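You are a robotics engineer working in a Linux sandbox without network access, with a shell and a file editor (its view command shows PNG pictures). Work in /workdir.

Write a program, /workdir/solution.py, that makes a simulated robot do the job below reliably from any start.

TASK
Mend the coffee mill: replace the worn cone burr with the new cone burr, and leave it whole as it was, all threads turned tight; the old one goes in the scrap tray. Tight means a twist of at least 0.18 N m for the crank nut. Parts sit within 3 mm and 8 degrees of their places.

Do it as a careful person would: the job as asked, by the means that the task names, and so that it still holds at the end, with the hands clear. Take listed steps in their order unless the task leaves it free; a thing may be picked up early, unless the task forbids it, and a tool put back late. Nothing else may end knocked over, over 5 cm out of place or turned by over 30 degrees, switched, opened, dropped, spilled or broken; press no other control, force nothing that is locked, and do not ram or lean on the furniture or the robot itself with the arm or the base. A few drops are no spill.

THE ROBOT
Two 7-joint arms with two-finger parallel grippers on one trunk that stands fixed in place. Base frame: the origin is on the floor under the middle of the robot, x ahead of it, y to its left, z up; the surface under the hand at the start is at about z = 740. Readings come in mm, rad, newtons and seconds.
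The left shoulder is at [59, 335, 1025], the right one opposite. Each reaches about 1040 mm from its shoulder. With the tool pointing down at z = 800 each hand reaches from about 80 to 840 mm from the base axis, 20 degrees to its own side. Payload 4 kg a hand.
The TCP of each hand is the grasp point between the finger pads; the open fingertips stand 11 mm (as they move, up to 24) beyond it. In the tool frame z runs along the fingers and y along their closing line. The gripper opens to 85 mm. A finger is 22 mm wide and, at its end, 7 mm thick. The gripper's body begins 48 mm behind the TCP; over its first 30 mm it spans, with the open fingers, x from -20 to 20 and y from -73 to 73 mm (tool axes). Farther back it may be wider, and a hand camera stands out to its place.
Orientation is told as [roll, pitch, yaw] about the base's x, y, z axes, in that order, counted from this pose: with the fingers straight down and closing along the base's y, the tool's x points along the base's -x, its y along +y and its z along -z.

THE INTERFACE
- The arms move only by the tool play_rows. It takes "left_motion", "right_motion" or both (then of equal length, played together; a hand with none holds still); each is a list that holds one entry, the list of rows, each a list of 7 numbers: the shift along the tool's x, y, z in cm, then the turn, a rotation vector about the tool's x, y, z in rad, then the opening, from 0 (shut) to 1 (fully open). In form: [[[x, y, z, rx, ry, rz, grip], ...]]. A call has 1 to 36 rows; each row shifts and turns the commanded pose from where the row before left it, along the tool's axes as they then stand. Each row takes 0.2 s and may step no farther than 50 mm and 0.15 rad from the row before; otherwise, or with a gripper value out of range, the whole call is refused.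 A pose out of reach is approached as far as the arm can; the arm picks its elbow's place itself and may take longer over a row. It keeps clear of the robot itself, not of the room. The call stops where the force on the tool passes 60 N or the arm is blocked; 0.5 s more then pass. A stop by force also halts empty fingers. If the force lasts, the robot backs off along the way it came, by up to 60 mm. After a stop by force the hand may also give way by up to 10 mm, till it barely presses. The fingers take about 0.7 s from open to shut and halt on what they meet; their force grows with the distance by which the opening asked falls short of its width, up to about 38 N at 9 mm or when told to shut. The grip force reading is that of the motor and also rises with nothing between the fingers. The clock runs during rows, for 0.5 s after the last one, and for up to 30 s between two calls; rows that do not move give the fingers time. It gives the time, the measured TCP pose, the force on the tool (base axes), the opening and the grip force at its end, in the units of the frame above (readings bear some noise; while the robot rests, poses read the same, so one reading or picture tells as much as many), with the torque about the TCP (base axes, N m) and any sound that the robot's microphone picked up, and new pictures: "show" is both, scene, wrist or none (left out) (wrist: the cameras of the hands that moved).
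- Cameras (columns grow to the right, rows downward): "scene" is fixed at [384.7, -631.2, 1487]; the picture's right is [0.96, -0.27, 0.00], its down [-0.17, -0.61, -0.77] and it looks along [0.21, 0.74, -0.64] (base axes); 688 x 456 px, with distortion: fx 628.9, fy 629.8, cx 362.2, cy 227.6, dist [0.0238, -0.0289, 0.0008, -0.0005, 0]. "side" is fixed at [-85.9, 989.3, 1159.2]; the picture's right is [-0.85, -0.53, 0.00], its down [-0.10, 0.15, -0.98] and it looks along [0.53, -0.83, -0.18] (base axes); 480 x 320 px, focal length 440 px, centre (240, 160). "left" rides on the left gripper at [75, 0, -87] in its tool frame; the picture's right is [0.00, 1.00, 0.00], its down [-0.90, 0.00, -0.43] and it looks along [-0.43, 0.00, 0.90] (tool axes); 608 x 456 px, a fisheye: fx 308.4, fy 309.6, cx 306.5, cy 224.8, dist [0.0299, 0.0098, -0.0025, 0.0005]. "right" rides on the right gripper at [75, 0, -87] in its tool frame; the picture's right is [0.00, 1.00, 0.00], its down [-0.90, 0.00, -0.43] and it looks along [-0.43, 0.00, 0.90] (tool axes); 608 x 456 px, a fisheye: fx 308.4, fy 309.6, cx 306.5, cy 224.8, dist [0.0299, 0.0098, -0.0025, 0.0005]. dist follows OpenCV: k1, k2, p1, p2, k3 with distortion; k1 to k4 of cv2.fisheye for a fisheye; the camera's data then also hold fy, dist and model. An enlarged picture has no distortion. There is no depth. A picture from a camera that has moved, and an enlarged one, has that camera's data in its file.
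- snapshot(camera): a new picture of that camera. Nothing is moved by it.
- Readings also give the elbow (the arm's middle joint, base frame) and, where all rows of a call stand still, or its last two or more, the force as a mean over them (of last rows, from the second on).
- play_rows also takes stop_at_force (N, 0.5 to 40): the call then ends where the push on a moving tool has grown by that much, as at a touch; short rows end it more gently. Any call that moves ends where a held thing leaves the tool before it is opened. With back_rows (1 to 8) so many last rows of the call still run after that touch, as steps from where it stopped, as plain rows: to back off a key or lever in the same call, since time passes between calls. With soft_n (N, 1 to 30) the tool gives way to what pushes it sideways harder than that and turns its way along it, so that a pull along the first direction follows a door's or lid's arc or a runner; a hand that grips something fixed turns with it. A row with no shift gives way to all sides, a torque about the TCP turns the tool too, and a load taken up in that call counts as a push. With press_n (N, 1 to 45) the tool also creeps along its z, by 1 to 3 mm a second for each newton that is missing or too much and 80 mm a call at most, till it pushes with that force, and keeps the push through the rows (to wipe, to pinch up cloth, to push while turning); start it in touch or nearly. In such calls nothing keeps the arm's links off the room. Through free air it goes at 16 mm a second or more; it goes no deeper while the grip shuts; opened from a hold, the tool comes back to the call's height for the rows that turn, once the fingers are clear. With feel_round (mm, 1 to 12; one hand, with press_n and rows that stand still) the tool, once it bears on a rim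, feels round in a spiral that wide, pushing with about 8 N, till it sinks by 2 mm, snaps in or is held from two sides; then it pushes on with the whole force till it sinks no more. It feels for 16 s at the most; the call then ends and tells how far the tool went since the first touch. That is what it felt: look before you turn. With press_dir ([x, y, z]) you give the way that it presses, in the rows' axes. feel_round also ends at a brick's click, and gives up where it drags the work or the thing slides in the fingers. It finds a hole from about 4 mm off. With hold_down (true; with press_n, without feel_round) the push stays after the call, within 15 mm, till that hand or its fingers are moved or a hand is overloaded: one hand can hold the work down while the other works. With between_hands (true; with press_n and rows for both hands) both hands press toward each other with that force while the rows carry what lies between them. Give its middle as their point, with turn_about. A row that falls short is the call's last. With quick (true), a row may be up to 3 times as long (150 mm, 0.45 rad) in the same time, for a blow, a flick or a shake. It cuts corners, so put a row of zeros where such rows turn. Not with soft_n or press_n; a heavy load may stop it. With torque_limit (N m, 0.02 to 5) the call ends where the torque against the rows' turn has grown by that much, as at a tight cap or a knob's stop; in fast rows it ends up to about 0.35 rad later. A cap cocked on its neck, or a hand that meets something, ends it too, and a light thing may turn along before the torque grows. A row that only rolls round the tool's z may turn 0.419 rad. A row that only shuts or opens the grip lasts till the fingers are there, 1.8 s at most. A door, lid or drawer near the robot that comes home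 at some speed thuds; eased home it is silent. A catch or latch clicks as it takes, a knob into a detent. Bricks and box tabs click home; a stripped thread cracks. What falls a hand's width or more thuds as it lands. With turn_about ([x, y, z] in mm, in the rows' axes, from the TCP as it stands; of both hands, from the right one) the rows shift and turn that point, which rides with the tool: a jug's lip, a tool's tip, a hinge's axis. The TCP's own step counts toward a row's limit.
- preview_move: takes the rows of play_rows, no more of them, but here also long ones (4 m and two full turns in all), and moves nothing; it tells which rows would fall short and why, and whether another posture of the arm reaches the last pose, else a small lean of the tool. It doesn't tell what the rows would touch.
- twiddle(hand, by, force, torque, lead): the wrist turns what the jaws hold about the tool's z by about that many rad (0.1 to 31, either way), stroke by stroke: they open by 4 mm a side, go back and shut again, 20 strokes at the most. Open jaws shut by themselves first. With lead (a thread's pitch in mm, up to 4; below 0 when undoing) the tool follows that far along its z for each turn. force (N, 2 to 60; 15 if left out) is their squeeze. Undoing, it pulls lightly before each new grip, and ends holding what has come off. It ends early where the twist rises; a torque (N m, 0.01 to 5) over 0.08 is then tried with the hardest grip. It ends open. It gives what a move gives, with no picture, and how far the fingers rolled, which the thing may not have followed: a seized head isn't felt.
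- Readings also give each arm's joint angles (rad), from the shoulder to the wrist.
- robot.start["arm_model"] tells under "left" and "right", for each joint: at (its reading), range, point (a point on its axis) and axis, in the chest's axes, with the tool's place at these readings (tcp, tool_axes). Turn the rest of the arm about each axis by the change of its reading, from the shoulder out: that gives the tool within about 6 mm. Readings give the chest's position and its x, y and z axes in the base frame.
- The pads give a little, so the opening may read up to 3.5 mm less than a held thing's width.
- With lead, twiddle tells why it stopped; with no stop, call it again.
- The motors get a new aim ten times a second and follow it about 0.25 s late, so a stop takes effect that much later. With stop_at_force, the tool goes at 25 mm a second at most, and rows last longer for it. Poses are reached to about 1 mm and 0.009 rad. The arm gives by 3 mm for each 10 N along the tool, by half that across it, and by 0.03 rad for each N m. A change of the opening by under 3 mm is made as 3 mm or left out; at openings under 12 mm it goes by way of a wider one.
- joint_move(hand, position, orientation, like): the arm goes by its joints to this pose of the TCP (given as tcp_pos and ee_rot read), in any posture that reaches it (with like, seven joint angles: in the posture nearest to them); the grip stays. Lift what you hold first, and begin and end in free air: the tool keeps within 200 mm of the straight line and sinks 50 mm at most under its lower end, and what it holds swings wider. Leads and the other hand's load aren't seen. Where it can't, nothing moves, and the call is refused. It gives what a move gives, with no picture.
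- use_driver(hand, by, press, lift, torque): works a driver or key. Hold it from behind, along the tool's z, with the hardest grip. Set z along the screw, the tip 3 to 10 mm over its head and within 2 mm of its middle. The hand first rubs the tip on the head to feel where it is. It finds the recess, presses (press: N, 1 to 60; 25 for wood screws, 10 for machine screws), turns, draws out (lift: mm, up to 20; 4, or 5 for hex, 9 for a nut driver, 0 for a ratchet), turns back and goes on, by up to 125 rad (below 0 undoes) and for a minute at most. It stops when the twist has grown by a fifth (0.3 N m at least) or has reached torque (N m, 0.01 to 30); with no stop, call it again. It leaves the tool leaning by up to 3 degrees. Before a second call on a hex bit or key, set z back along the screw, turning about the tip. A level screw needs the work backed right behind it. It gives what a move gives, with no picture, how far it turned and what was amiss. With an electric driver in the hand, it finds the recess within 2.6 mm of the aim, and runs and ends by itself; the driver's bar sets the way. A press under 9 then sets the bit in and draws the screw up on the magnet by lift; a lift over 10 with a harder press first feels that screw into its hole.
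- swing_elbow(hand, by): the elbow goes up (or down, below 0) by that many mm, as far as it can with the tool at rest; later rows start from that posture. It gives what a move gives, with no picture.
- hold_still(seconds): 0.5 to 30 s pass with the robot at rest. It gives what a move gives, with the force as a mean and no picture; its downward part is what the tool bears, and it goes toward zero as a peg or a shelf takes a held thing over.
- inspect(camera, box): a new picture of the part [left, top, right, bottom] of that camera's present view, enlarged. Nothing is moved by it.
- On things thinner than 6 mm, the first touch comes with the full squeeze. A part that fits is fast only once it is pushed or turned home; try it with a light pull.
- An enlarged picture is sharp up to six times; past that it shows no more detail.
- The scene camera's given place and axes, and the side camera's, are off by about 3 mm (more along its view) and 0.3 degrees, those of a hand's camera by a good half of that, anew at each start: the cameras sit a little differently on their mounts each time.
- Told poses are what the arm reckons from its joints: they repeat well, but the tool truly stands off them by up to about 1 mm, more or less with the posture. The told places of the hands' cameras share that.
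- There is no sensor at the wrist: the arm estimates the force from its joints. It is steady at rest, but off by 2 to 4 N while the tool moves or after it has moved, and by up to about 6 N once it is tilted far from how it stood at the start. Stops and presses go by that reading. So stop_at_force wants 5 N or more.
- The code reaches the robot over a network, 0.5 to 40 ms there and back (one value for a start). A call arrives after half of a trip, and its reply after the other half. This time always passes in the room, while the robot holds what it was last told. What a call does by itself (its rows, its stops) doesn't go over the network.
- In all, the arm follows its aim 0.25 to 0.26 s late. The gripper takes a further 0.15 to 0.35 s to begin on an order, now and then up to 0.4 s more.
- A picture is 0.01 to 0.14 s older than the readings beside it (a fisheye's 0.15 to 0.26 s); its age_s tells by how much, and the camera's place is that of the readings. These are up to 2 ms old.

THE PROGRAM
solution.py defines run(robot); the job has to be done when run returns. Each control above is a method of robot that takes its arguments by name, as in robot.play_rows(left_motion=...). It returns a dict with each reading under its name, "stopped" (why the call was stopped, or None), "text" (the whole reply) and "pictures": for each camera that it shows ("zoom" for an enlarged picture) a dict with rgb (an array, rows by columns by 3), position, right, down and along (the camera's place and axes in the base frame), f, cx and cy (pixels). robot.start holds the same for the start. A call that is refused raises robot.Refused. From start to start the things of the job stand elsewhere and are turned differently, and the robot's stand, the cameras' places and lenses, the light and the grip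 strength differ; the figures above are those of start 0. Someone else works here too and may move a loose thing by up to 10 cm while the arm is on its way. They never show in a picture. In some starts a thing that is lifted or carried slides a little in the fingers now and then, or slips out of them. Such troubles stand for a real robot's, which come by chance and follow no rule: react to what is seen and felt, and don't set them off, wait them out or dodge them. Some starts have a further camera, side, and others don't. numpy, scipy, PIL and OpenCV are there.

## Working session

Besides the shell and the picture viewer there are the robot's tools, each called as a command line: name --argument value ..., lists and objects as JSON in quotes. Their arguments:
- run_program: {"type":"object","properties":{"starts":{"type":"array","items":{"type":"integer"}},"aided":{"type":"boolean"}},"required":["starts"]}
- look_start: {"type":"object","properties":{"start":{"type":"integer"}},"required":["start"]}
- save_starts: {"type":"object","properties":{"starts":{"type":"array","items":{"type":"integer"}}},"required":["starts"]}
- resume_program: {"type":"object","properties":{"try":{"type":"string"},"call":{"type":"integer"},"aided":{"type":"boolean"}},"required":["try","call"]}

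Start 0 reads:
t: 0.0
left_tcp_pos: [410.0, 209.5, 1120.2]
left_ee_rot: [0.0, 0.0, 0.0]
left_wrist_force: [0.0, 0.0, 0.0]
left_wrist_torque: [0.0, 0.0, 0.0]
left_opening: 85.1
left_gripper_force: 0.0
left_joint angles: [-0.199, 0.18, -0.648, 1.461, 0.108, 1.536, 2.698]
left_elbow: [129.1, 350.8, 1439.1]
right_tcp_pos: [427.2, -169.8, 1108.7]
right_ee_rot: [0.0, 0.0, -0.002]
right_wrist_force: [0.0, 0.0, 0.0]
right_wrist_torque: [0.0, 0.0, 0.0]
right_opening: 85.1
right_gripper_force: 0.1
right_joint angles: [-0.171, 0.297, -0.803, 1.4, 0.211, 1.534, 2.522]
right_elbow: [175.0, -356.9, 1429.0]
chest position: [-0.1, 0.1, 1024.7]
chest axes: [[1.0, 0.0, 0.0], [0.0, 1.0, 0.0], [0.0, 0.0, 1.0]]
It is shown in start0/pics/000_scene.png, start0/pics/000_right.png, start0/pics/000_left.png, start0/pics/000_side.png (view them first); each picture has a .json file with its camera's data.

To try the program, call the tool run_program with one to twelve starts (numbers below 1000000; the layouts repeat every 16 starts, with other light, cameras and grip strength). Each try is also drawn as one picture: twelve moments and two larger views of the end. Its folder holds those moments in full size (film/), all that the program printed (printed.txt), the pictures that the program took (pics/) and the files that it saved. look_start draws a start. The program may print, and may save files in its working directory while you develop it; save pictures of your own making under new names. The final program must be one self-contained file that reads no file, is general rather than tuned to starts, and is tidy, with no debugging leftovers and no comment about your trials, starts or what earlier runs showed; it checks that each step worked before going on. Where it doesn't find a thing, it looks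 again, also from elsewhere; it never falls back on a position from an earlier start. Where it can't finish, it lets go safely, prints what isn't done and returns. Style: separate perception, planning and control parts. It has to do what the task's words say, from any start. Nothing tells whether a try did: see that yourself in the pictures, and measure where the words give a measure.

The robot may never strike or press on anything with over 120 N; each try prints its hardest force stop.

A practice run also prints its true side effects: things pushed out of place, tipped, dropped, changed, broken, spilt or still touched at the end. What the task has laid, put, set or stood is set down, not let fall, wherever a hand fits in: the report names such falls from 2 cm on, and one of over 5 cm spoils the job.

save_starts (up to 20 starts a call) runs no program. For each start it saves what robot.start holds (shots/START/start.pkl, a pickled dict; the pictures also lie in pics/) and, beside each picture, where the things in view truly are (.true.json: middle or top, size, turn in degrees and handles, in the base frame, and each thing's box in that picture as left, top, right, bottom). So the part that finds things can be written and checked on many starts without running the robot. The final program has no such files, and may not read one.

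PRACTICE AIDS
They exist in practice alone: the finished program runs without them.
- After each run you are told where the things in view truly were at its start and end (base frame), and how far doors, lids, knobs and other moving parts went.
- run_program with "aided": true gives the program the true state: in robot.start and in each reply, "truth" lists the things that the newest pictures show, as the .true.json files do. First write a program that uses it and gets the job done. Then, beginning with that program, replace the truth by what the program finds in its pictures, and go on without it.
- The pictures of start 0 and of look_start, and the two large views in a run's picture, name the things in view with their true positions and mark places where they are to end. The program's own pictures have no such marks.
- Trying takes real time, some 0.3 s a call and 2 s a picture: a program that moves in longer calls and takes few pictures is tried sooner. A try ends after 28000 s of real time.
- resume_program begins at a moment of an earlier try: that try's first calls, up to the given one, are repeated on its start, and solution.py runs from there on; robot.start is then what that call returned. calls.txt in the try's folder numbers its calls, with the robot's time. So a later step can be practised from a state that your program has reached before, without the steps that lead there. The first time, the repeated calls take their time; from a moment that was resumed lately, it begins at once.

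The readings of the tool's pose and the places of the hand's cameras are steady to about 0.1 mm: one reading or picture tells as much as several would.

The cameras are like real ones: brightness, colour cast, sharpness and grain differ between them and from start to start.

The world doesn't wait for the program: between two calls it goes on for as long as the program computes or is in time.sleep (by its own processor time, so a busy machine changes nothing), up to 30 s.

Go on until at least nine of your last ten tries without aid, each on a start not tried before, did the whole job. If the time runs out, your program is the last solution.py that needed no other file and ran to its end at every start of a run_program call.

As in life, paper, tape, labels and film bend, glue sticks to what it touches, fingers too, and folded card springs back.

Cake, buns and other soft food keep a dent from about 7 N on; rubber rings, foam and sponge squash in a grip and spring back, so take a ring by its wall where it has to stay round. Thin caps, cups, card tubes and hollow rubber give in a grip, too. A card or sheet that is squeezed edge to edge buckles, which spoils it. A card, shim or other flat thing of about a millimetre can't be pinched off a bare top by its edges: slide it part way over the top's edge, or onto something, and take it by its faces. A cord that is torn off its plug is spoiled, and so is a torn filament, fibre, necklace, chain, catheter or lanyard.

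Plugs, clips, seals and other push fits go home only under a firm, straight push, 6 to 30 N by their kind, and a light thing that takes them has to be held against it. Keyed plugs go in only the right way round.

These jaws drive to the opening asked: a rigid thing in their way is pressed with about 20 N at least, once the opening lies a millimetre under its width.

```bash
cd /workdir; ls -laR . | head -60; cat start0/pics/*.json; nproc; free -g; python3 -V
```

```text
.:
total 16
drwxr-xr-x  4 agent agent 4096 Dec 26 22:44 .
drwxr-xr-x 22 root  root  4096 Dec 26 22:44 ..
drwxr-xr-x  2 agent agent 4096 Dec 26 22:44 pics
drwxr-xr-x  3 agent agent 4096 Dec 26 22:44 start0

./pics:
total 8
drwxr-xr-x 2 agent agent 4096 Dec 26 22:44 .
drwxr-xr-x 4 agent agent 4096 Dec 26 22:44 ..

./start0:
total 12
drwxr-xr-x 3 agent agent 4096 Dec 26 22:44 .
drwxr-xr-x 4 agent agent 4096 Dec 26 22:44 ..
drwxr-xr-x 2 agent agent 4096 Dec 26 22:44 pics

./start0/pics:
total 1432
drwxr-xr-x 2 agent agent   4096 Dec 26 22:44 .
drwxr-xr-x 3 agent agent   4096 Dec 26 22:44 ..
-rw-r--r-- 1 agent agent    268 Jan  1  1970 000_left.json
-rw-r--r-- 1 agent agent 356516 Jan  1  1970 000_left.png
-rw-r--r-- 1 agent agent    267 Jan  1  1970 000_right.json
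-rw-r--r-- 1 agent agent 377912 Jan  1  1970 000_right.png
-rw-r--r-- 1 agent agent    274 Jan  1  1970 000_scene.json
-rw-r--r-- 1 agent agent 443053 Jan  1  1970 000_scene.png
-rw-r--r-- 1 agent agent    196 Jan  1  1970 000_side.json
-rw-r--r-- 1 agent agent 252336 Jan  1  1970 000_side.png
{"position": [333.7, 209.3, 1207.9], "right": [-0.0003, 1.0, -0.0002], "down": [0.9029, 0.0003, 0.4299], "along": [0.4299, -0.0, -0.9029], "f": 308.4, "cx": 306.5, "cy": 224.8, "fy": 309.6, "dist": [0.0299, 0.0098, -0.0025, 0.0005], "model": "fisheye", "age_s": 0.256}{"position": [351.6, -169.7, 1194.6], "right": [0.001, 1.0, 0.0005], "down": [0.9035, -0.0012, 0.4287], "along": [0.4287, -0.0, -0.9035], "f": 308.4, "cx": 306.5, "cy": 224.8, "fy": 309.6, "dist": [0.0299, 0.0098, -0.0025, 0.0005], "model": "fisheye", "age_s": 0.197}{"position": [384.7, -631.2, 1487.0], "right": [0.962, -0.273, 0.0], "down": [-0.1736, -0.6118, -0.7718], "along": [0.2107, 0.7424, -0.6359], "f": 628.9, "cx": 362.2, "cy": 227.6, "fy": 629.8, "dist": [0.0238, -0.0289, 0.0008, -0.0005, 0], "model": "radial", "age_s": 0.097}{"position": [-85.9, 989.3, 1159.2], "right": [-0.8451, -0.5345, 0.0], "down": [-0.096, 0.1518, -0.9837], "along": [0.5259, -0.8314, -0.1796], "f": 439.6, "cx": 240.0, "cy": 160.0, "age_s": 0.116}2
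               total        used        free      shared  buff/cache   available
Mem:               3           0           3           0           0           3
Swap:              0           0           0
Python 3.13.15
```

View /workdir/start0/pics/000_scene.png

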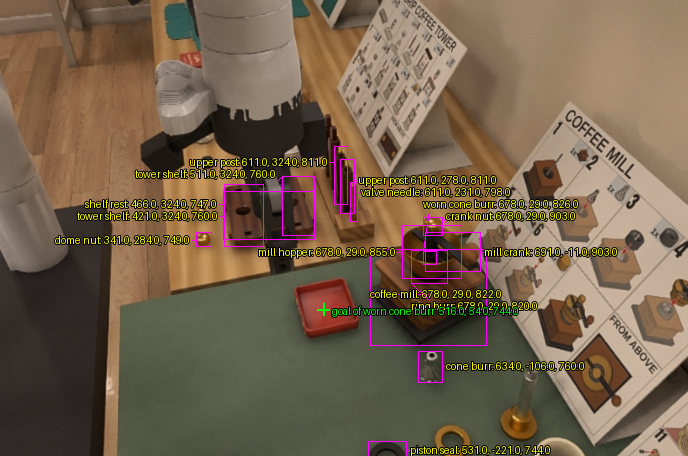

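View /workdir/start0/pics/000_right.png

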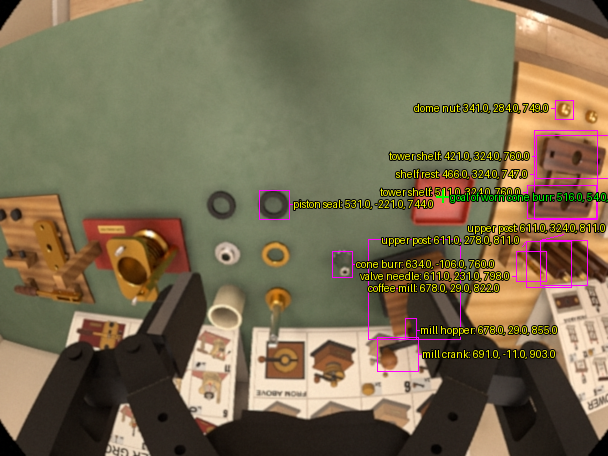

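View /workdir/start0/pics/000_left.png

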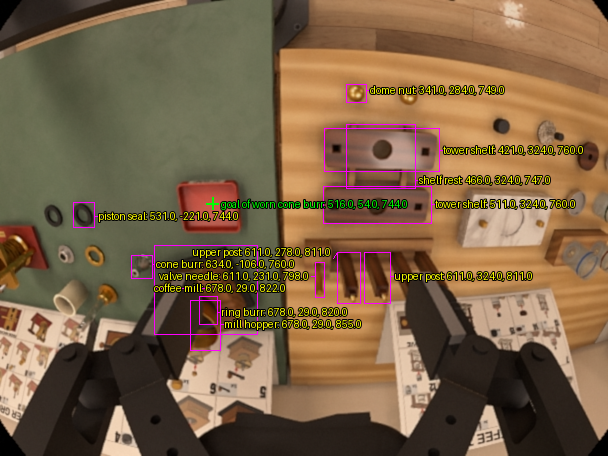

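View /workdir/start0/pics/000_side.png

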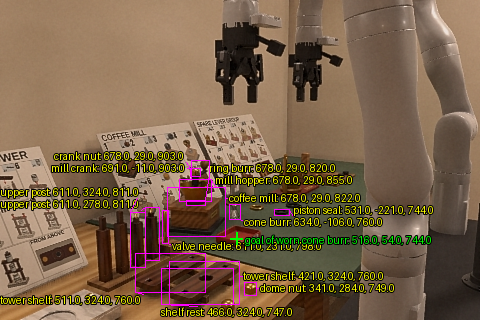

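save_starts --starts '[0,1,2,3,4,5,6,7,8,9,10,11,12,13,14,15]'

```text
shots/0: start.pkl, pics/000_scene.true.json, pics/000_right.true.json, pics/000_left.true.json, pics/000_side.true.json
shots/1: start.pkl, pics/000_scene.true.json, pics/000_right.true.json, pics/000_left.true.json, pics/000_side.true.json
shots/2: start.pkl, pics/000_scene.true.json, pics/000_right.true.json, pics/000_left.true.json, pics/000_side.true.json
shots/3: start.pkl, pics/000_scene.true.json, pics/000_right.true.json, pics/000_left.true.json, pics/000_side.true.json
shots/4: start.pkl, pics/000_scene.true.json, pics/000_right.true.json, pics/000_left.true.json, pics/000_side.true.json
shots/5: start.pkl, pics/000_scene.true.json, pics/000_right.true.json, pics/000_left.true.json, pics/000_side.true.json
shots/6: start.pkl, pics/000_scene.true.json, pics/000_right.true.json, pics/000_left.true.json, pics/000_side.true.json
shots/7: start.pkl, pics/000_scene.true.json, pics/000_right.true.json, pics/000_left.true.json, pics/000_side.true.json
shots/8: start.pkl, pics/000_scene.true.json, pics/000_right.true.json, pics/000_left.true.json, pics/000_side.true.json
shots/9: start.pkl, pics/000_scene.true.json, pics/000_right.true.json, pics/000_left.true.json, pics/000_side.true.json
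shots/10: start.pkl, pics/000_scene.true.json, pics/000_right.true.json, pics/000_left.true.json, pics/000_side.true.json
shots/11: start.pkl, pics/000_scene.true.json, pics/000_right.true.json, pics/000_left.true.json, pics/000_side.true.json
shots/12: start.pkl, pics/000_scene.true.json, pics/000_right.true.json, pics/000_left.true.json, pics/000_side.true.json
shots/13: start.pkl, pics/000_scene.true.json, pics/000_right.true.json, pics/000_left.true.json, pics/000_side.true.json
shots/14: start.pkl, pics/000_scene.true.json, pics/000_right.true.json, pics/000_left.true.json, pics/000_side.true.json
shots/15: start.pkl, pics/000_scene.true.json, pics/000_right.true.json, pics/000_left.true.json, pics/000_side.true.json
```

```bash
cd /workdir; ls -R shots/0; for c in scene right left side; do cat shots/0/pics/000_$c.true.json; echo; echo; done; python3 -c "
import pickle
d=pickle.load(open('shots/0/start.pkl','rb'))
for k,v in d.items():
    if k=='pictures':
        for c,p in v.items(): print(c,{a:(b if a!='rgb' else b.shape) for a,b in p.items()})
    else: print(k,repr(v))
"; pip list 2>/dev/null
```

```text
shots/0:
pics
start.pkl

shots/0/pics:
000_left.json
000_left.png
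000_left.true.json
000_right.json
000_right.png
000_right.true.json
000_scene.json
000_scene.png
000_scene.true.json
000_side.json
000_side.png
000_side.true.json
{"time_s": 0.0, "things": [{"name": "coffee mill", "centre": [678.0, 29.0, 822.0], "size": [136.0, 136.0, 164.0], "yaw": -72.0, "tilt": 0, "foot_top_z": [740.0, 904.0], "box": [370, 249, 486, 345]}, {"name": "cone burr", "centre": [634.0, -106.0, 760.0], "size": [34.0, 34.0, 40.0], "yaw": 164.0, "tilt": 0, "foot_top_z": [740.0, 780.0], "box": [418, 351, 442, 382]}, {"name": "ring burr", "centre": [678.0, 29.0, 820.0], "size": [56.0, 56.0, 28.0], "yaw": -72.0, "tilt": 0, "foot_top_z": [806.0, 834.0], "box": [411, 250, 447, 283]}, {"name": "mill hopper", "centre": [678.0, 29.0, 855.0], "size": [90.0, 90.0, 58.0], "yaw": -72.0, "tilt": 0, "foot_top_z": [826.0, 884.0], "box": [402, 225, 461, 278]}, {"name": "mill crank", "centre": [691.0, -11.0, 903.0], "size": [106.0, 26.0, 38.0], "yaw": -72.0, "tilt": 0, "foot_top_z": [884.0, 922.0], "box": [425, 232, 480, 271]}, {"name": "crank nut", "centre": [678.0, 29.0, 903.0], "size": [26.0, 26.0, 19.0], "yaw": -72.0, "tilt": 0, "foot_top_z": [894.0, 913.0], "box": [423, 217, 442, 235]}, {"name": "worn cone burr", "centre": [678.0, 29.0, 826.0], "size": [34.0, 34.0, 40.0], "yaw": -72.0, "tilt": 0, "foot_top_z": [806.0, 846.0], "box": [423, 251, 436, 264]}, {"name": "scrap tray", "top": [516.0, 54.0, 744.0], "size": [94.0, 79.0], "yaw": -90.0}, {"name": "valve needle", "centre": [611.0, 231.0, 798.0], "size": [12.0, 12.0, 108.0], "yaw": -90.0, "tilt": 0, "foot_top_z": [744.0, 852.0], "box": [350, 182, 357, 221]}, {"name": "tower shelf", "centre": [421.0, 324.0, 760.0], "size": [170.0, 56.0, 12.0], "yaw": -90.0, "tilt": 0, "foot_top_z": [754.0, 766.0], "box": [224, 184, 263,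 246]}, {"name": "upper post", "centre": [611.0, 278.0, 811.0], "size": [20.0, 20.0, 122.0], "yaw": -90.0, "tilt": 0, "foot_top_z": [750.0, 872.0], "box": [340, 159, 354, 213]}, {"name": "piston seal", "centre": [531.0, -221.0, 744.0], "size": [48.0, 48.0, 8.0], "yaw": -90.0, "tilt": 0, "foot_top_z": [740.0, 748.0], "box": [368, 441, 406, 467]}, {"name": "dome nut", "centre": [341.0, 284.0, 749.0], "size": [25.0, 25.0, 18.0], "yaw": -90.0, "tilt": 0, "foot_top_z": [740.0, 758.0], "box": [196, 232, 211, 246]}, {"name": "tower shelf", "centre": [511.0, 324.0, 760.0], "size": [170.0, 56.0, 12.0], "yaw": -90.0, "tilt": 0, "foot_top_z": [754.0, 766.0], "box": [282, 176, 314, 235]}, {"name": "upper post", "centre": [611.0, 324.0, 811.0], "size": [20.0, 20.0, 122.0], "yaw": -90.0, "tilt": 0, "foot_top_z": [750.0, 872.0], "box": [334, 146, 347, 204]}, {"name": "shelf rest", "centre": [466.0, 324.0, 747.0], "size": [94.0, 160.0, 14.0], "yaw": -90.0, "tilt": 0, "foot_top_z": [740.0, 754.0], "box": [223, 191, 314, 239]}]}

{"time_s": 0.0, "things": [{"name": "coffee mill", "centre": [678.0, 29.0, 822.0], "size": [136.0, 136.0, 164.0], "yaw": -72.0, "tilt": 0, "foot_top_z": [740.0, 904.0], "box": [368, 239, 460, 339]}, {"name": "cone burr", "centre": [634.0, -106.0, 760.0], "size": [34.0, 34.0, 40.0], "yaw": 164.0, "tilt": 0, "foot_top_z": [740.0, 780.0], "box": [332, 251, 352, 277]}, {"name": "ring burr", "centre": [678.0, 29.0, 820.0], "size": [56.0, 56.0, 28.0], "yaw": -72.0, "tilt": 0, "foot_top_z": [806.0, 834.0]}, {"name": "mill hopper", "centre": [678.0, 29.0, 855.0], "size": [90.0, 90.0, 58.0], "yaw": -72.0, "tilt": 0, "foot_top_z": [826.0, 884.0], "box": [405, 318, 416, 339]}, {"name": "mill crank", "centre": [691.0, -11.0, 903.0], "size": [106.0, 26.0, 38.0], "yaw": -72.0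, "tilt": 0, "foot_top_z": [884.0, 922.0], "box": [377, 337, 418, 371]}, {"name": "crank nut", "centre": [678.0, 29.0, 903.0], "size": [26.0, 26.0, 19.0], "yaw": -72.0, "tilt": 0, "foot_top_z": [894.0, 913.0]}, {"name": "worn cone burr", "centre": [678.0, 29.0, 826.0], "size": [34.0, 34.0, 40.0], "yaw": -72.0, "tilt": 0, "foot_top_z": [806.0, 846.0]}, {"name": "scrap tray", "top": [516.0, 54.0, 744.0], "size": [94.0, 79.0], "yaw": -90.0}, {"name": "valve needle", "centre": [611.0, 231.0, 798.0], "size": [12.0, 12.0, 108.0], "yaw": -90.0, "tilt": 0, "foot_top_z": [744.0, 852.0], "box": [516, 251, 546, 281]}, {"name": "tower shelf", "centre": [421.0, 324.0, 760.0], "size": [170.0, 56.0, 12.0], "yaw": -90.0, "tilt": 0, "foot_top_z": [754.0, 766.0], "box": [536, 135, 609, 178]}, {"name": "upper post", "centre": [611.0, 278.0, 811.0], "size": [20.0, 20.0, 122.0], "yaw": -90.0, "tilt": 0, "foot_top_z": [750.0, 872.0], "box": [526, 241, 571, 287]}, {"name": "piston seal", "centre": [531.0, -221.0, 744.0], "size": [48.0, 48.0, 8.0], "yaw": -90.0, "tilt": 0, "foot_top_z": [740.0, 748.0], "box": [259, 190, 289, 219]}, {"name": "dome nut", "centre": [341.0, 284.0, 749.0], "size": [25.0, 25.0, 18.0], "yaw": -90.0, "tilt": 0, "foot_top_z": [740.0, 758.0], "box": [555, 100, 573, 119]}, {"name": "tower shelf", "centre": [511.0, 324.0, 760.0], "size": [170.0, 56.0, 12.0], "yaw": -90.0, "tilt": 0, "foot_top_z": [754.0, 766.0], "box": [527, 185, 596, 218]}, {"name": "upper post", "centre": [611.0, 324.0, 811.0], "size": [20.0, 20.0, 122.0], "yaw": -90.0, "tilt": 0, "foot_top_z": [750.0, 872.0], "box": [540, 240, 587, 285]}, {"name": "shelf rest", "centre": [466.0, 324.0, 747.0], "size": [94.0, 160.0, 14.0], "yaw": -90.0, "tilt": 0, "foot_top_z": [740.0, 754.0], "box": [534, 130, 597, 219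]}]}

{"time_s": 0.0, "things": [{"name": "coffee mill", "centre": [678.0, 29.0, 822.0], "size": [136.0, 136.0, 164.0], "yaw": -72.0, "tilt": 0, "foot_top_z": [740.0, 904.0], "box": [154, 245, 257, 334]}, {"name": "cone burr", "centre": [634.0, -106.0, 760.0], "size": [34.0, 34.0, 40.0], "yaw": 164.0, "tilt": 0, "foot_top_z": [740.0, 780.0], "box": [131, 255, 152, 278]}, {"name": "ring burr", "centre": [678.0, 29.0, 820.0], "size": [56.0, 56.0, 28.0], "yaw": -72.0, "tilt": 0, "foot_top_z": [806.0, 834.0], "box": [199, 296, 217, 324]}, {"name": "mill hopper", "centre": [678.0, 29.0, 855.0], "size": [90.0, 90.0, 58.0], "yaw": -72.0, "tilt": 0, "foot_top_z": [826.0, 884.0], "box": [190, 300, 220, 350]}, {"name": "mill crank", "centre": [691.0, -11.0, 903.0], "size": [106.0, 26.0, 38.0], "yaw": -72.0, "tilt": 0, "foot_top_z": [884.0, 922.0]}, {"name": "crank nut", "centre": [678.0, 29.0, 903.0], "size": [26.0, 26.0, 19.0], "yaw": -72.0, "tilt": 0, "foot_top_z": [894.0, 913.0]}, {"name": "worn cone burr", "centre": [678.0, 29.0, 826.0], "size": [34.0, 34.0, 40.0], "yaw": -72.0, "tilt": 0, "foot_top_z": [806.0, 846.0]}, {"name": "scrap tray", "top": [516.0, 54.0, 744.0], "size": [94.0, 79.0], "yaw": -90.0}, {"name": "valve needle", "centre": [611.0, 231.0, 798.0], "size": [12.0, 12.0, 108.0], "yaw": -90.0, "tilt": 0, "foot_top_z": [744.0, 852.0], "box": [315, 262, 324, 297]}, {"name": "tower shelf", "centre": [421.0, 324.0, 760.0], "size": [170.0, 56.0, 12.0], "yaw": -90.0, "tilt": 0, "foot_top_z": [754.0, 766.0], "box": [324, 128, 439, 171]}, {"name": "upper post", "centre": [611.0, 278.0, 811.0], "size": [20.0, 20.0, 122.0], "yaw": -90.0, "tilt": 0, "foot_top_z": [750.0, 872.0], "box": [337, 252, 360, 303]}, {"name": "piston seal", "centre": [531.0, -221.0, 744.0], "size": [48.0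, 48.0, 8.0], "yaw": -90.0, "tilt": 0, "foot_top_z": [740.0, 748.0], "box": [73, 202, 94, 227]}, {"name": "dome nut", "centre": [341.0, 284.0, 749.0], "size": [25.0, 25.0, 18.0], "yaw": -90.0, "tilt": 0, "foot_top_z": [740.0, 758.0], "box": [346, 84, 366, 102]}, {"name": "tower shelf", "centre": [511.0, 324.0, 760.0], "size": [170.0, 56.0, 12.0], "yaw": -90.0, "tilt": 0, "foot_top_z": [754.0, 766.0], "box": [323, 186, 431, 223]}, {"name": "upper post", "centre": [611.0, 324.0, 811.0], "size": [20.0, 20.0, 122.0], "yaw": -90.0, "tilt": 0, "foot_top_z": [750.0, 872.0], "box": [364, 252, 390, 303]}, {"name": "shelf rest", "centre": [466.0, 324.0, 747.0], "size": [94.0, 160.0, 14.0], "yaw": -90.0, "tilt": 0, "foot_top_z": [740.0, 754.0], "box": [346, 124, 415, 188]}]}

{"time_s": 0.0, "things": [{"name": "coffee mill", "centre": [678.0, 29.0, 822.0], "size": [136.0, 136.0, 164.0], "yaw": -72.0, "tilt": 0, "foot_top_z": [740.0, 904.0], "box": [167, 187, 225, 236]}, {"name": "cone burr", "centre": [634.0, -106.0, 760.0], "size": [34.0, 34.0, 40.0], "yaw": 164.0, "tilt": 0, "foot_top_z": [740.0, 780.0], "box": [229, 204, 240, 219]}, {"name": "ring burr", "centre": [678.0, 29.0, 820.0], "size": [56.0, 56.0, 28.0], "yaw": -72.0, "tilt": 0, "foot_top_z": [806.0, 834.0], "box": [186, 200, 205, 205]}, {"name": "mill hopper", "centre": [678.0, 29.0, 855.0], "size": [90.0, 90.0, 58.0], "yaw": -72.0, "tilt": 0, "foot_top_z": [826.0, 884.0], "box": [179, 179, 211, 201]}, {"name": "mill crank", "centre": [691.0, -11.0, 903.0], "size": [106.0, 26.0, 38.0], "yaw": -72.0, "tilt": 0, "foot_top_z": [884.0, 922.0], "box": [191, 160, 209, 179]}, {"name": "crank nut", "centre": [678.0, 29.0, 903.0], "size": [26.0, 26.0, 19.0], "yaw": -72.0, "tilt": 0, "foot_top_z": [894.0, 913.0], "box": [190, 168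, 200, 176]}, {"name": "worn cone burr", "centre": [678.0, 29.0, 826.0], "size": [34.0, 34.0, 40.0], "yaw": -72.0, "tilt": 0, "foot_top_z": [806.0, 846.0]}, {"name": "scrap tray", "top": [516.0, 54.0, 744.0], "size": [94.0, 79.0], "yaw": -90.0}, {"name": "valve needle", "centre": [611.0, 231.0, 798.0], "size": [12.0, 12.0, 108.0], "yaw": -90.0, "tilt": 0, "foot_top_z": [744.0, 852.0], "box": [162, 210, 168, 243]}, {"name": "tower shelf", "centre": [421.0, 324.0, 760.0], "size": [170.0, 56.0, 12.0], "yaw": -90.0, "tilt": 0, "foot_top_z": [754.0, 766.0], "box": [169, 261, 239, 304]}, {"name": "upper post", "centre": [611.0, 278.0, 811.0], "size": [20.0, 20.0, 122.0], "yaw": -90.0, "tilt": 0, "foot_top_z": [750.0, 872.0], "box": [145, 207, 159, 260]}, {"name": "piston seal", "centre": [531.0, -221.0, 744.0], "size": [48.0, 48.0, 8.0], "yaw": -90.0, "tilt": 0, "foot_top_z": [740.0, 748.0], "box": [274, 209, 289, 215]}, {"name": "dome nut", "centre": [341.0, 284.0, 749.0], "size": [25.0, 25.0, 18.0], "yaw": -90.0, "tilt": 0, "foot_top_z": [740.0, 758.0], "box": [244, 282, 256, 295]}, {"name": "tower shelf", "centre": [511.0, 324.0, 760.0], "size": [170.0, 56.0, 12.0], "yaw": -90.0, "tilt": 0, "foot_top_z": [754.0, 766.0], "box": [135, 253, 205, 292]}, {"name": "upper post", "centre": [611.0, 324.0, 811.0], "size": [20.0, 20.0, 122.0], "yaw": -90.0, "tilt": 0, "foot_top_z": [750.0, 872.0], "box": [130, 212, 145, 267]}, {"name": "shelf rest", "centre": [466.0, 324.0, 747.0], "size": [94.0, 160.0, 14.0], "yaw": -90.0, "tilt": 0, "foot_top_z": [740.0, 754.0], "box": [161, 268, 233, 304]}]}

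stopped None
text 't: 0.0\nleft_tcp_pos: [410.0, 209.5, 1120.2]\nleft_ee_rot: [0.0, 0.0, 0.0]\nleft_wrist_force: [0.0, 0.0, 0.0]\nleft_wrist_torque: [0.0, 0.0, 0.0]\nleft_opening: 85.1\nleft_gripper_force: 0.0\nleft_joint angles: [-0.199, 0.18, -0.648, 1.461, 0.108, 1.536, 2.698]\nleft_elbow: [129.1, 350.8, 1439.1]\nright_tcp_pos: [427.2, -169.8, 1108.7]\nright_ee_rot: [0.0, 0.0, -0.002]\nright_wrist_force: [0.0, 0.0, 0.0]\nright_wrist_torque: [0.0, 0.0, 0.0]\nright_opening: 85.1\nright_gripper_force: 0.1\nright_joint angles: [-0.171, 0.297, -0.803, 1.4, 0.211, 1.534, 2.522]\nright_elbow: [175.0, -356.9, 1429.0]\nchest position: [-0.1, 0.1, 1024.7]\nchest axes: [[1.0, 0.0, 0.0], [0.0, 1.0, 0.0], [0.0, 0.0, 1.0]]'
t 0.0
left_tcp_pos [410.0, 209.5, 1120.2]
left_ee_rot [0.0, 0.0, 0.0]
left_wrist_force [0.0, 0.0, 0.0]
left_wrist_torque [0.0, 0.0, 0.0]
left_opening 85.1
left_gripper_force 0.0
left_joint angles [-0.199, 0.18, -0.648, 1.461, 0.108, 1.536, 2.698]
left_elbow [129.1, 350.8, 1439.1]
right_tcp_pos [427.2, -169.8, 1108.7]
right_ee_rot [0.0, 0.0, -0.002]
right_wrist_force [0.0, 0.0, 0.0]
right_wrist_torque [0.0, 0.0, 0.0]
right_opening 85.1
right_gripper_force 0.1
right_joint angles [-0.171, 0.297, -0.803, 1.4, 0.211, 1.534, 2.522]
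right_elbow [175.0, -356.9, 1429.0]
chest position [-0.1, 0.1, 1024.7]
chest axes [[1.0, 0.0, 0.0], [0.0, 1.0, 0.0], [0.0, 0.0, 1.0]]
scene {'position': array([ 384.7, -631.2, 1487. ]), 'right': array([ 0.962, -0.273,  0.   ]), 'down': array([-0.1736, -0.6118, -0.7718]), 'along': array([ 0.2107,  0.7424, -0.6359]), 'f': 628.9, 'cx': 362.2, 'cy': 227.6, 'fy': 629.8, 'dist': array([ 0.0238, -0.0289,  0.0008, -0.0005,  0.    ]), 'model': 'radial', 'age_s': 0.097, 'rgb': (456, 688, 3)}
right {'position': array([ 351.6, -169.7, 1194.6]), 'right': array([1.e-03, 1.e+00, 5.e-04]), 'down': array([ 0.9035, -0.0012,  0.4287]), 'along': array([ 0.4287, -0.    , -0.9035]), 'f': 308.4, 'cx': 306.5, 'cy': 224.8, 'fy': 309.6, 'dist': array([ 0.0299,  0.0098, -0.0025,  0.0005]), 'model': 'fisheye', 'age_s': 0.197, 'rgb': (456, 608, 3)}
left {'position': array([ 333.7,  209.3, 1207.9]), 'right': array([-3.e-04,  1.e+00, -2.e-04]), 'down': array([9.029e-01, 3.000e-04, 4.299e-01]), 'along': array([ 0.4299, -0.    , -0.9029]), 'f': 308.4, 'cx': 306.5, 'cy': 224.8, 'fy': 309.6, 'dist': array([ 0.0299,  0.0098, -0.0025,  0.0005]), 'model': 'fisheye', 'age_s': 0.256, 'rgb': (456, 608, 3)}
side {'position': array([ -85.9,  989.3, 1159.2]), 'right': array([-0.8451, -0.5345,  0.    ]), 'down': array([-0.096 ,  0.1518, -0.9837]), 'along': array([ 0.5259, -0.8314, -0.1796]), 'f': 439.6, 'cx': 240.0, 'cy': 160.0, 'age_s': 0.116, 'rgb': (320, 480, 3)}
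arm_model {'left': {'at': [-0.19932, 0.18029, -0.64769, 1.46014, 0.10804, 1.53659, 2.69776], 'range': [[-3.05433, 3.05433], [-2.19911, 2.19911], [-3.05433, 3.05433], [0.03491, 2.53073], [-3.05433, 3.05433], [-2.04204, 2.04204], [-3.05433, 3.05433]], 'point': [[60.0, 330.0, -128.4], [58.9, 335.3, 0.0], [94.7, 349.0, 207.0], [129.0, 350.7, 414.6], [314.4, 255.5, 408.3], [409.9, 209.8, 404.8], [409.9, 209.6, 237.3]], 'axis': [[0.0, 0.0, -1.0], [-0.198, 0.9802, 0.0], [0.1758, 0.0355, 0.9838], [0.4239, 0.8992, -0.1082], [0.9025, -0.4294, -0.0335], [0.4297, 0.903, -0.0005], [0.0003, -0.0007, -1.0]], 'slides': [False, False, False, False, False, False, False], 'tcp': [409.9, 209.5, 95.3], 'tool_axes': [[-1.0, 0.0002, -0.0003], [0.0002, 1.0, -0.0007], [0.0003, -0.0007, -1.0]]}, 'right': {'at': [-0.17052, 0.29618, -0.80338, 1.40028, 0.21153, 1.53432, 2.52148], 'range': [[-3.05433, 3.05433], [-2.19911, 2.19911], [-3.05433, 3.05433], [0.03491, 2.53073], [-3.05433, 3.05433], [-2.04204, 2.04204], [-3.05433, 3.05433]], 'point': [[60.0, -330.0, -128.4], [59.1, -335.3, 0.0], [118.5, -352.0, 201.2], [175.4, -357.3, 403.8], [341.6, -231.4, 397.3], [427.7, -169.9, 393.4], [427.5, -169.8, 225.9]], 'axis': [[0.0, 0.0, 1.0], [0.1698, 0.9855, 0.0], [-0.2876, 0.0495, -0.9565], [-0.5605, 0.8011, 0.21], [-0.8142, -0.5794, 0.0373], [-0.5798, 0.8147, 0.0002], [0.0008, 0.0004, 1.0]], 'slides': [False, False, False, False, False, False, False], 'tcp': [427.3, -169.9, 83.9], 'tool_axes': [[-1.0, 0.0015, 0.0008], [0.0015, 1.0, -0.0004], [-0.0008, -0.0004, -1.0]]}}
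```

```bash
cd /workdir; mkdir -p dev; cat > dev/overview.py <<'E'
import pickle, json, numpy as np, cv2
from PIL import Image
ims=[]
for s in range(16):
    d=pickle.load(open(f'shots/{s}/start.pkl','rb'))
    th={}
    for c in d['pictures']:
        for t in json.load(open(f'shots/{s}/pics/000_{c}.true.json'))['things']:
            th.setdefault(t['name'],t)
    print(s,list(d['pictures']), d['left_tcp_pos'], d['right_tcp_pos'], d['chest position'], d['pictures']['scene']['position'], d['pictures']['scene']['rgb'].shape, d['pictures']['scene']['f'])
    for n in ['coffee mill','cone burr','scrap tray','mill crank','crank nut','worn cone burr','mill hopper','ring burr']:
        t=th.get(n)
        if t: print('   ',n,t.get('centre',t.get('top')),t['size'],t['yaw'],t.get('foot_top_z'))
    print('    others',[n for n in th if n not in ['coffee mill','cone burr','scrap tray','mill crank','crank nut','worn cone burr','mill hopper','ring burr']])
    ims.append(d['pictures']['scene']['rgb'])
for k in range(4):
    a=ims[4*k:4*k+4]
    Image.fromarray(np.vstack([np.hstack(a[:2]),np.hstack(a[2:])])).save(f'dev/scene{k}.png')
E
python3 dev/overview.py; python3 -c "import cv2, scipy, numpy; print(cv2.__version__, scipy.__version__, numpy.__version__)"; python3 -c "import matplotlib"; python3 -c "import torch"; python3 -c "import sklearn"
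```

```text
0 ['scene', 'right', 'left', 'side'] [410.0, 209.5, 1120.2] [427.2, -169.8, 1108.7] [-0.1, 0.1, 1024.7] [ 384.7 -631.2 1487. ] (456, 688, 3) 628.9
    coffee mill [678.0, 29.0, 822.0] [136.0, 136.0, 164.0] -72.0 [740.0, 904.0]
    cone burr [634.0, -106.0, 760.0] [34.0, 34.0, 40.0] 164.0 [740.0, 780.0]
    scrap tray [516.0, 54.0, 744.0] [94.0, 79.0] -90.0 None
    mill crank [691.0, -11.0, 903.0] [106.0, 26.0, 38.0] -72.0 [884.0, 922.0]
    crank nut [678.0, 29.0, 903.0] [26.0, 26.0, 19.0] -72.0 [894.0, 913.0]
    worn cone burr [678.0, 29.0, 826.0] [34.0, 34.0, 40.0] -72.0 [806.0, 846.0]
    mill hopper [678.0, 29.0, 855.0] [90.0, 90.0, 58.0] -72.0 [826.0, 884.0]
    ring burr [678.0, 29.0, 820.0] [56.0, 56.0, 28.0] -72.0 [806.0, 834.0]
    others ['valve needle', 'tower shelf', 'upper post', 'piston seal', 'dome nut', 'shelf rest']
1 ['scene', 'right', 'left', 'side'] [424.9, 176.0, 1104.5] [415.5, -197.3, 1166.3] [0.1, -0.1, 1024.9] [ 383.3  584.9 1499.3] (456, 688, 3) 628.9
    coffee mill [678.0, -29.0, 822.0] [136.0, 136.0, 164.0] -145.0 [740.0, 904.0]
    cone burr [514.0, -56.0, 760.0] [34.0, 34.0, 40.0] 49.0 [740.0, 780.0]
    scrap tray [516.0, 54.0, 744.0] [94.0, 79.0] -90.0 None
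    mill crank [644.0, -54.0, 903.0] [106.0, 26.0, 38.0] -145.0 [884.0, 922.0]
    crank nut [678.0, -29.0, 903.0] [26.0, 26.0, 19.0] -145.0 [894.0, 913.0]
    worn cone burr [678.0, -29.0, 826.0] [34.0, 34.0, 40.0] -145.0 [806.0, 846.0]
    mill hopper [678.0, -29.0, 855.0] [90.0, 90.0, 58.0] -145.0 [826.0, 884.0]
    ring burr [678.0, -29.0, 820.0] [56.0, 56.0, 28.0] -145.0 [806.0, 834.0]
    others ['valve needle', 'upper post', 'tower shelf', 'dome nut', 'shelf rest']
2 ['scene', 'right', 'left', 'side'] [412.3, 203.2, 1137.9] [428.5, -167.5, 1112.1] [-0.2, 0.1, 1024.6] [ 100.7  788.2 1746.7] (456, 688, 3) 628.9
    coffee mill [641.0, 39.0, 822.0] [136.0, 136.0, 164.0] -69.0 [740.0, 904.0]
    cone burr [500.0, -150.0, 760.0] [34.0, 34.0, 40.0] 129.0 [740.0, 780.0]
    scrap tray [485.0, -6.0, 744.0] [94.0, 79.0] 98.0 None
    mill crank [656.0, 0.0, 903.0] [106.0, 26.0, 38.0] -69.0 [884.0, 922.0]
    crank nut [641.0, 39.0, 903.0] [26.0, 26.0, 19.0] -69.0 [894.0, 913.0]
    worn cone burr [641.0, 39.0, 826.0] [34.0, 34.0, 40.0] -69.0 [806.0, 846.0]
    mill hopper [641.0, 39.0, 855.0] [90.0, 90.0, 58.0] -69.0 [826.0, 884.0]
    ring burr [641.0, 39.0, 820.0] [56.0, 56.0, 28.0] -69.0 [806.0, 834.0]
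    others ['valve needle', 'piston seal', 'upper post', 'tower shelf', 'dome nut']
3 ['scene', 'right', 'left', 'side'] [418.0, 191.5, 1125.0] [437.7, -139.9, 1133.1] [0.1, 0.2, 1024.9] [ 364.7 -465.7 1618.8] (456, 688, 3) 628.9
    coffee mill [674.0, 25.0, 822.0] [136.0, 136.0, 164.0] -48.0 [740.0, 904.0]
    cone burr [606.0, 173.0, 760.0] [34.0, 34.0, 40.0] 102.0 [740.0, 780.0]
    scrap tray [441.0, 35.0, 744.0] [94.0, 79.0] -90.0 None
    mill crank [702.0, -6.0, 903.0] [106.0, 26.0, 38.0] -48.0 [884.0, 922.0]
    crank nut [674.0, 25.0, 903.0] [26.0, 26.0, 19.0] -48.0 [894.0, 913.0]
    worn cone burr [674.0, 25.0, 826.0] [34.0, 34.0, 40.0] -48.0 [806.0, 846.0]
    mill hopper [674.0, 25.0, 855.0] [90.0, 90.0, 58.0] -48.0 [826.0, 884.0]
    ring burr [674.0, 25.0, 820.0] [56.0, 56.0, 28.0] -48.0 [806.0, 834.0]
    others ['valve needle', 'piston seal', 'upper post', 'dome nut', 'spacer ring', 'tower shelf']
4 ['scene', 'right', 'left', 'side'] [355.8, 121.2, 1145.4] [422.2, -181.7, 1107.6] [-0.1, 0.1, 1024.7] [ 227.1 -498.2 1548.2] (456, 688, 3) 628.9
    coffee mill [658.0, -39.0, 822.0] [136.0, 136.0, 164.0] -102.0 [740.0, 904.0]
    cone burr [467.0, -61.0, 760.0] [34.0, 34.0, 40.0] -69.0 [740.0, 780.0]
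    scrap tray [497.0, 48.0, 744.0] [94.0, 79.0] 1.0 None
    mill crank [650.0, -80.0, 903.0] [106.0, 26.0, 38.0] -102.0 [884.0, 922.0]
    crank nut [658.0, -39.0, 903.0] [26.0, 26.0, 19.0] -102.0 [894.0, 913.0]
    worn cone burr [658.0, -39.0, 826.0] [34.0, 34.0, 40.0] -102.0 [806.0, 846.0]
    mill hopper [658.0, -39.0, 855.0] [90.0, 90.0, 58.0] -102.0 [826.0, 884.0]
    ring burr [658.0, -39.0, 820.0] [56.0, 56.0, 28.0] -102.0 [806.0, 834.0]
    others ['piston seal', 'spacer ring', 'piston collar', 'piston']
5 ['scene', 'right', 'left', 'side'] [482.2, 250.0, 1063.7] [433.8, -152.8, 1104.1] [-0.0, 0.1, 1024.9] [ 356.  -569.8 1552.2] (456, 688, 3) 628.9
    coffee mill [669.0, 15.0, 822.0] [136.0, 136.0, 164.0] -52.0 [740.0, 904.0]
    cone burr [520.0, -127.0, 760.0] [34.0, 34.0, 40.0] 49.0 [740.0, 780.0]
    scrap tray [496.0, -8.0, 744.0] [94.0, 79.0] 1.0 None
    mill crank [695.0, -18.0, 903.0] [106.0, 26.0, 38.0] -52.0 [884.0, 922.0]
    crank nut [669.0, 15.0, 903.0] [26.0, 26.0, 19.0] -52.0 [894.0, 913.0]
    worn cone burr [669.0, 15.0, 826.0] [34.0, 34.0, 40.0] -52.0 [806.0, 846.0]
    mill hopper [669.0, 15.0, 855.0] [90.0, 90.0, 58.0] -52.0 [826.0, 884.0]
    ring burr [669.0, 15.0, 820.0] [56.0, 56.0, 28.0] -52.0 [806.0, 834.0]
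    others ['valve needle', 'upper post', 'lower post', 'tower shelf', 'shelf rest']
6 ['scene', 'right', 'left', 'side'] [407.5, 213.2, 1116.0] [350.3, -137.7, 1159.7] [-0.1, -0.0, 1024.9] [ 144.8 -603.9 1898.3] (456, 688, 3) 628.9
    coffee mill [676.0, 17.0, 822.0] [136.0, 136.0, 164.0] -86.0 [740.0, 904.0]
    cone burr [444.0, -36.0, 760.0] [34.0, 34.0, 40.0] -92.0 [740.0, 780.0]
    scrap tray [516.0, 54.0, 744.0] [94.0, 79.0] -90.0 None
    mill crank [679.0, -25.0, 903.0] [106.0, 26.0, 38.0] -86.0 [884.0, 922.0]
    crank nut [676.0, 17.0, 903.0] [26.0, 26.0, 19.0] -86.0 [894.0, 913.0]
    worn cone burr [676.0, 17.0, 826.0] [34.0, 34.0, 40.0] -86.0 [806.0, 846.0]
    mill hopper [676.0, 17.0, 855.0] [90.0, 90.0, 58.0] -86.0 [826.0, 884.0]
    ring burr [676.0, 17.0, 820.0] [56.0, 56.0, 28.0] -86.0 [806.0, 834.0]
    others ['valve needle', 'tower shelf', 'upper post', 'dome nut', 'shelf rest', 'lower post']
7 ['scene', 'right', 'left', 'side'] [423.8, 180.2, 1110.2] [415.3, -197.2, 1140.2] [0.0, 0.1, 1024.9] [ 180.4  652.8 1838.2] (456, 688, 3) 628.9
    coffee mill [657.0, -6.0, 822.0] [136.0, 136.0, 164.0] -82.0 [740.0, 904.0]
    cone burr [480.0, -37.0, 760.0] [34.0, 34.0, 40.0] -96.0 [740.0, 780.0]
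    scrap tray [516.0, 104.0, 744.0] [94.0, 79.0] -90.0 None
    mill crank [663.0, -48.0, 903.0] [106.0, 26.0, 38.0] -82.0 [884.0, 922.0]
    crank nut [657.0, -6.0, 903.0] [26.0, 26.0, 19.0] -82.0 [894.0, 913.0]
    worn cone burr [657.0, -6.0, 826.0] [34.0, 34.0, 40.0] -82.0 [806.0, 846.0]
    mill hopper [657.0, -6.0, 855.0] [90.0, 90.0, 58.0] -82.0 [826.0, 884.0]
    ring burr [657.0, -6.0, 820.0] [56.0, 56.0, 28.0] -82.0 [806.0, 834.0]
    others ['valve needle', 'upper post', 'tower shelf', 'dome nut', 'piston seal']
8 ['scene', 'right', 'left', 'side'] [411.1, 206.0, 1117.4] [442.6, -123.9, 1117.1] [0.0, 0.0, 1024.9] [ 278.2  525.6 1549.1] (456, 688, 3) 628.9
    coffee mill [652.0, 83.0, 822.0] [136.0, 136.0, 164.0] -94.0 [740.0, 904.0]
    cone burr [446.0, -40.0, 760.0] [34.0, 34.0, 40.0] -13.0 [740.0, 780.0]
    scrap tray [516.0, 104.0, 744.0] [94.0, 79.0] -90.0 None
    mill crank [648.0, 41.0, 903.0] [106.0, 26.0, 38.0] -94.0 [884.0, 922.0]
    crank nut [652.0, 83.0, 903.0] [26.0, 26.0, 19.0] -94.0 [894.0, 913.0]
    worn cone burr [652.0, 83.0, 826.0] [34.0, 34.0, 40.0] -94.0 [806.0, 846.0]
    mill hopper [652.0, 83.0, 855.0] [90.0, 90.0, 58.0] -94.0 [826.0, 884.0]
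    ring burr [652.0, 83.0, 820.0] [56.0, 56.0, 28.0] -94.0 [806.0, 834.0]
    others ['valve needle', 'piston seal', 'upper post', 'tower shelf', 'dome nut']
9 ['scene', 'right', 'left', 'side'] [431.0, 161.2, 1072.2] [424.5, -177.2, 1086.7] [-0.0, 0.0, 1024.8] [ 340.9  446.1 1597.4] (456, 688, 3) 564.4
    coffee mill [686.0, 19.0, 822.0] [136.0, 136.0, 164.0] -91.0 [740.0, 904.0]
    cone burr [481.0, 177.0, 760.0] [34.0, 34.0, 40.0] 88.0 [740.0, 780.0]
    scrap tray [554.0, 90.0, 744.0] [94.0, 79.0] 95.0 None
    mill crank [685.0, -23.0, 903.0] [106.0, 26.0, 38.0] -91.0 [884.0, 922.0]
    crank nut [686.0, 19.0, 903.0] [26.0, 26.0, 19.0] -91.0 [894.0, 913.0]
    worn cone burr [686.0, 19.0, 826.0] [34.0, 34.0, 40.0] -91.0 [806.0, 846.0]
    mill hopper [686.0, 19.0, 855.0] [90.0, 90.0, 58.0] -91.0 [826.0, 884.0]
    ring burr [686.0, 19.0, 820.0] [56.0, 56.0, 28.0] -91.0 [806.0, 834.0]
    others ['piston seal', 'valve needle', 'upper post', 'piston collar', 'spacer ring', 'dome nut']
10 ['scene', 'right', 'left', 'side'] [455.4, 297.0, 1106.8] [430.5, -161.9, 1087.8] [-0.1, 0.1, 1024.7] [ 842.4  574.4 1550.4] (456, 688, 3) 625.8
    coffee mill [656.0, 94.0, 822.0] [136.0, 136.0, 164.0] -81.0 [740.0, 904.0]
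    cone burr [473.0, -7.0, 760.0] [34.0, 34.0, 40.0] -89.0 [740.0, 780.0]
    scrap tray [516.0, 104.0, 744.0] [94.0, 79.0] -90.0 None
    mill crank [663.0, 52.0, 903.0] [106.0, 26.0, 38.0] -81.0 [884.0, 922.0]
    crank nut [656.0, 94.0, 903.0] [26.0, 26.0, 19.0] -81.0 [894.0, 913.0]
    worn cone burr [656.0, 94.0, 826.0] [34.0, 34.0, 40.0] -81.0 [806.0, 846.0]
    mill hopper [656.0, 94.0, 855.0] [90.0, 90.0, 58.0] -81.0 [826.0, 884.0]
    ring burr [656.0, 94.0, 820.0] [56.0, 56.0, 28.0] -81.0 [806.0, 834.0]
    others ['valve needle', 'upper post', 'lower post', 'tower shelf', 'piston seal', 'shelf rest']
11 ['scene', 'right', 'left', 'side'] [356.4, 120.3, 1152.6] [464.4, -282.4, 1100.0] [-0.1, 0.1, 1024.8] [ 326.9  549.1 1417.6] (456, 688, 3) 604.0
    coffee mill [703.0, -85.0, 822.0] [136.0, 136.0, 164.0] -103.0 [740.0, 904.0]
    cone burr [567.0, 59.0, 760.0] [34.0, 34.0, 40.0] -5.0 [740.0, 780.0]
    scrap tray [528.0, -76.0, 744.0] [94.0, 79.0] -69.0 None
    mill crank [693.0, -126.0, 903.0] [106.0, 26.0, 38.0] -103.0 [884.0, 922.0]
    crank nut [703.0, -85.0, 903.0] [26.0, 26.0, 19.0] -103.0 [894.0, 913.0]
    worn cone burr [703.0, -85.0, 826.0] [34.0, 34.0, 40.0] -103.0 [806.0, 846.0]
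    mill hopper [703.0, -85.0, 855.0] [90.0, 90.0, 58.0] -103.0 [826.0, 884.0]
    ring burr [703.0, -85.0, 820.0] [56.0, 56.0, 28.0] -103.0 [806.0, 834.0]
    others ['piston seal', 'piston collar', 'spacer ring', 'spare group head', 'dome nut', 'cylinder liner']
12 ['scene', 'right', 'left', 'side'] [441.2, 130.3, 1061.3] [451.9, -302.1, 1067.6] [-0.2, 0.1, 1024.9] [ 155.4 -953.1 1639.3] (456, 688, 3) 628.9
    coffee mill [685.0, -74.0, 822.0] [136.0, 136.0, 164.0] -81.0 [740.0, 904.0]
    cone burr [575.0, 76.0, 760.0] [34.0, 34.0, 40.0] 50.0 [740.0, 780.0]
    scrap tray [525.0, -121.0, 744.0] [94.0, 79.0] -79.0 None
    mill crank [692.0, -116.0, 903.0] [106.0, 26.0, 38.0] -81.0 [884.0, 922.0]
    crank nut [685.0, -74.0, 903.0] [26.0, 26.0, 19.0] -81.0 [894.0, 913.0]
    worn cone burr [685.0, -74.0, 826.0] [34.0, 34.0, 40.0] -81.0 [806.0, 846.0]
    mill hopper [685.0, -74.0, 855.0] [90.0, 90.0, 58.0] -81.0 [826.0, 884.0]
    ring burr [685.0, -74.0, 820.0] [56.0, 56.0, 28.0] -81.0 [806.0, 834.0]
    others ['piston seal', 'valve needle', 'dome nut', 'tower shelf', 'upper post', 'shelf rest']
13 ['scene', 'right', 'left', 'side'] [413.7, 200.9, 1116.1] [444.1, -118.5, 1098.3] [0.0, -0.3, 1024.9] [ 198.2  884.  1688.2] (456, 688, 3) 628.9
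    coffee mill [671.0, 53.0, 822.0] [136.0, 136.0, 164.0] -99.0 [740.0, 904.0]
    cone burr [517.0, -96.0, 760.0] [34.0, 34.0, 40.0] 55.0 [740.0, 780.0]
    scrap tray [484.0, -2.0, 744.0] [94.0, 79.0] -83.0 None
    mill crank [664.0, 12.0, 903.0] [106.0, 26.0, 38.0] -99.0 [884.0, 922.0]
    crank nut [671.0, 53.0, 903.0] [26.0, 26.0, 19.0] -99.0 [894.0, 913.0]
    worn cone burr [671.0, 53.0, 826.0] [34.0, 34.0, 40.0] -99.0 [806.0, 846.0]
    mill hopper [671.0, 53.0, 855.0] [90.0, 90.0, 58.0] -99.0 [826.0, 884.0]
    ring burr [671.0, 53.0, 820.0] [56.0, 56.0, 28.0] -99.0 [806.0, 834.0]
    others ['valve needle', 'tower shelf', 'upper post', 'piston seal', 'dome nut']
14 ['scene', 'right', 'left', 'side'] [425.5, 176.0, 1068.1] [418.2, -190.3, 1091.6] [-0.1, 0.1, 1024.7] [ 307.7  464.2 1584.3] (456, 688, 3) 628.9
    coffee mill [660.0, -12.0, 822.0] [136.0, 136.0, 164.0] -88.0 [740.0, 904.0]
    cone burr [620.0, 139.0, 760.0] [34.0, 34.0, 40.0] -170.0 [740.0, 780.0]
    scrap tray [502.0, -5.0, 744.0] [94.0, 79.0] -40.0 None
    mill crank [662.0, -54.0, 903.0] [106.0, 26.0, 38.0] -88.0 [884.0, 922.0]
    crank nut [660.0, -12.0, 903.0] [26.0, 26.0, 19.0] -88.0 [894.0, 913.0]
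    worn cone burr [660.0, -12.0, 826.0] [34.0, 34.0, 40.0] -88.0 [806.0, 846.0]
    mill hopper [660.0, -12.0, 855.0] [90.0, 90.0, 58.0] -88.0 [826.0, 884.0]
    ring burr [660.0, -12.0, 820.0] [56.0, 56.0, 28.0] -88.0 [806.0, 834.0]
    others ['valve needle', 'upper post', 'piston seal', 'tower shelf', 'dome nut']
15 ['scene', 'right', 'left', 'side'] [356.9, 120.1, 1159.4] [379.2, -260.1, 1146.9] [-0.2, 0.1, 1024.8] [ 758.6  436.4 1547.7] (456, 688, 3) 483.6
    coffee mill [665.0, -97.0, 822.0] [136.0, 136.0, 164.0] -85.0 [740.0, 904.0]
    cone burr [585.0, 74.0, 760.0] [34.0, 34.0, 40.0] -50.0 [740.0, 780.0]
    scrap tray [470.0, -23.0, 744.0] [94.0, 79.0] -96.0 None
    mill crank [668.0, -139.0, 903.0] [106.0, 26.0, 38.0] -85.0 [884.0, 922.0]
    crank nut [665.0, -97.0, 903.0] [26.0, 26.0, 19.0] -85.0 [894.0, 913.0]
    worn cone burr [665.0, -97.0, 826.0] [34.0, 34.0, 40.0] -85.0 [806.0, 846.0]
    mill hopper [665.0, -97.0, 855.0] [90.0, 90.0, 58.0] -85.0 [826.0, 884.0]
    ring burr [665.0, -97.0, 820.0] [56.0, 56.0, 28.0] -85.0 [806.0, 834.0]
    others ['piston seal', 'dome nut', 'valve needle']
4.12.0 1.16.1 2.3.5Traceback (most recent call last):
  File "<string>", line 1, in <module>
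    import matplotlib
ModuleNotFoundError: No module named 'matplotlib'
Traceback (most recent call last):
  File "<string>", line 1, in <module>
    import torch
ModuleNotFoundError: No module named 'torch'
Traceback (most recent call last):
  File "<string>", line 1, in <module>
    import sklearn
ModuleNotFoundError: No module named 'sklearn'
```

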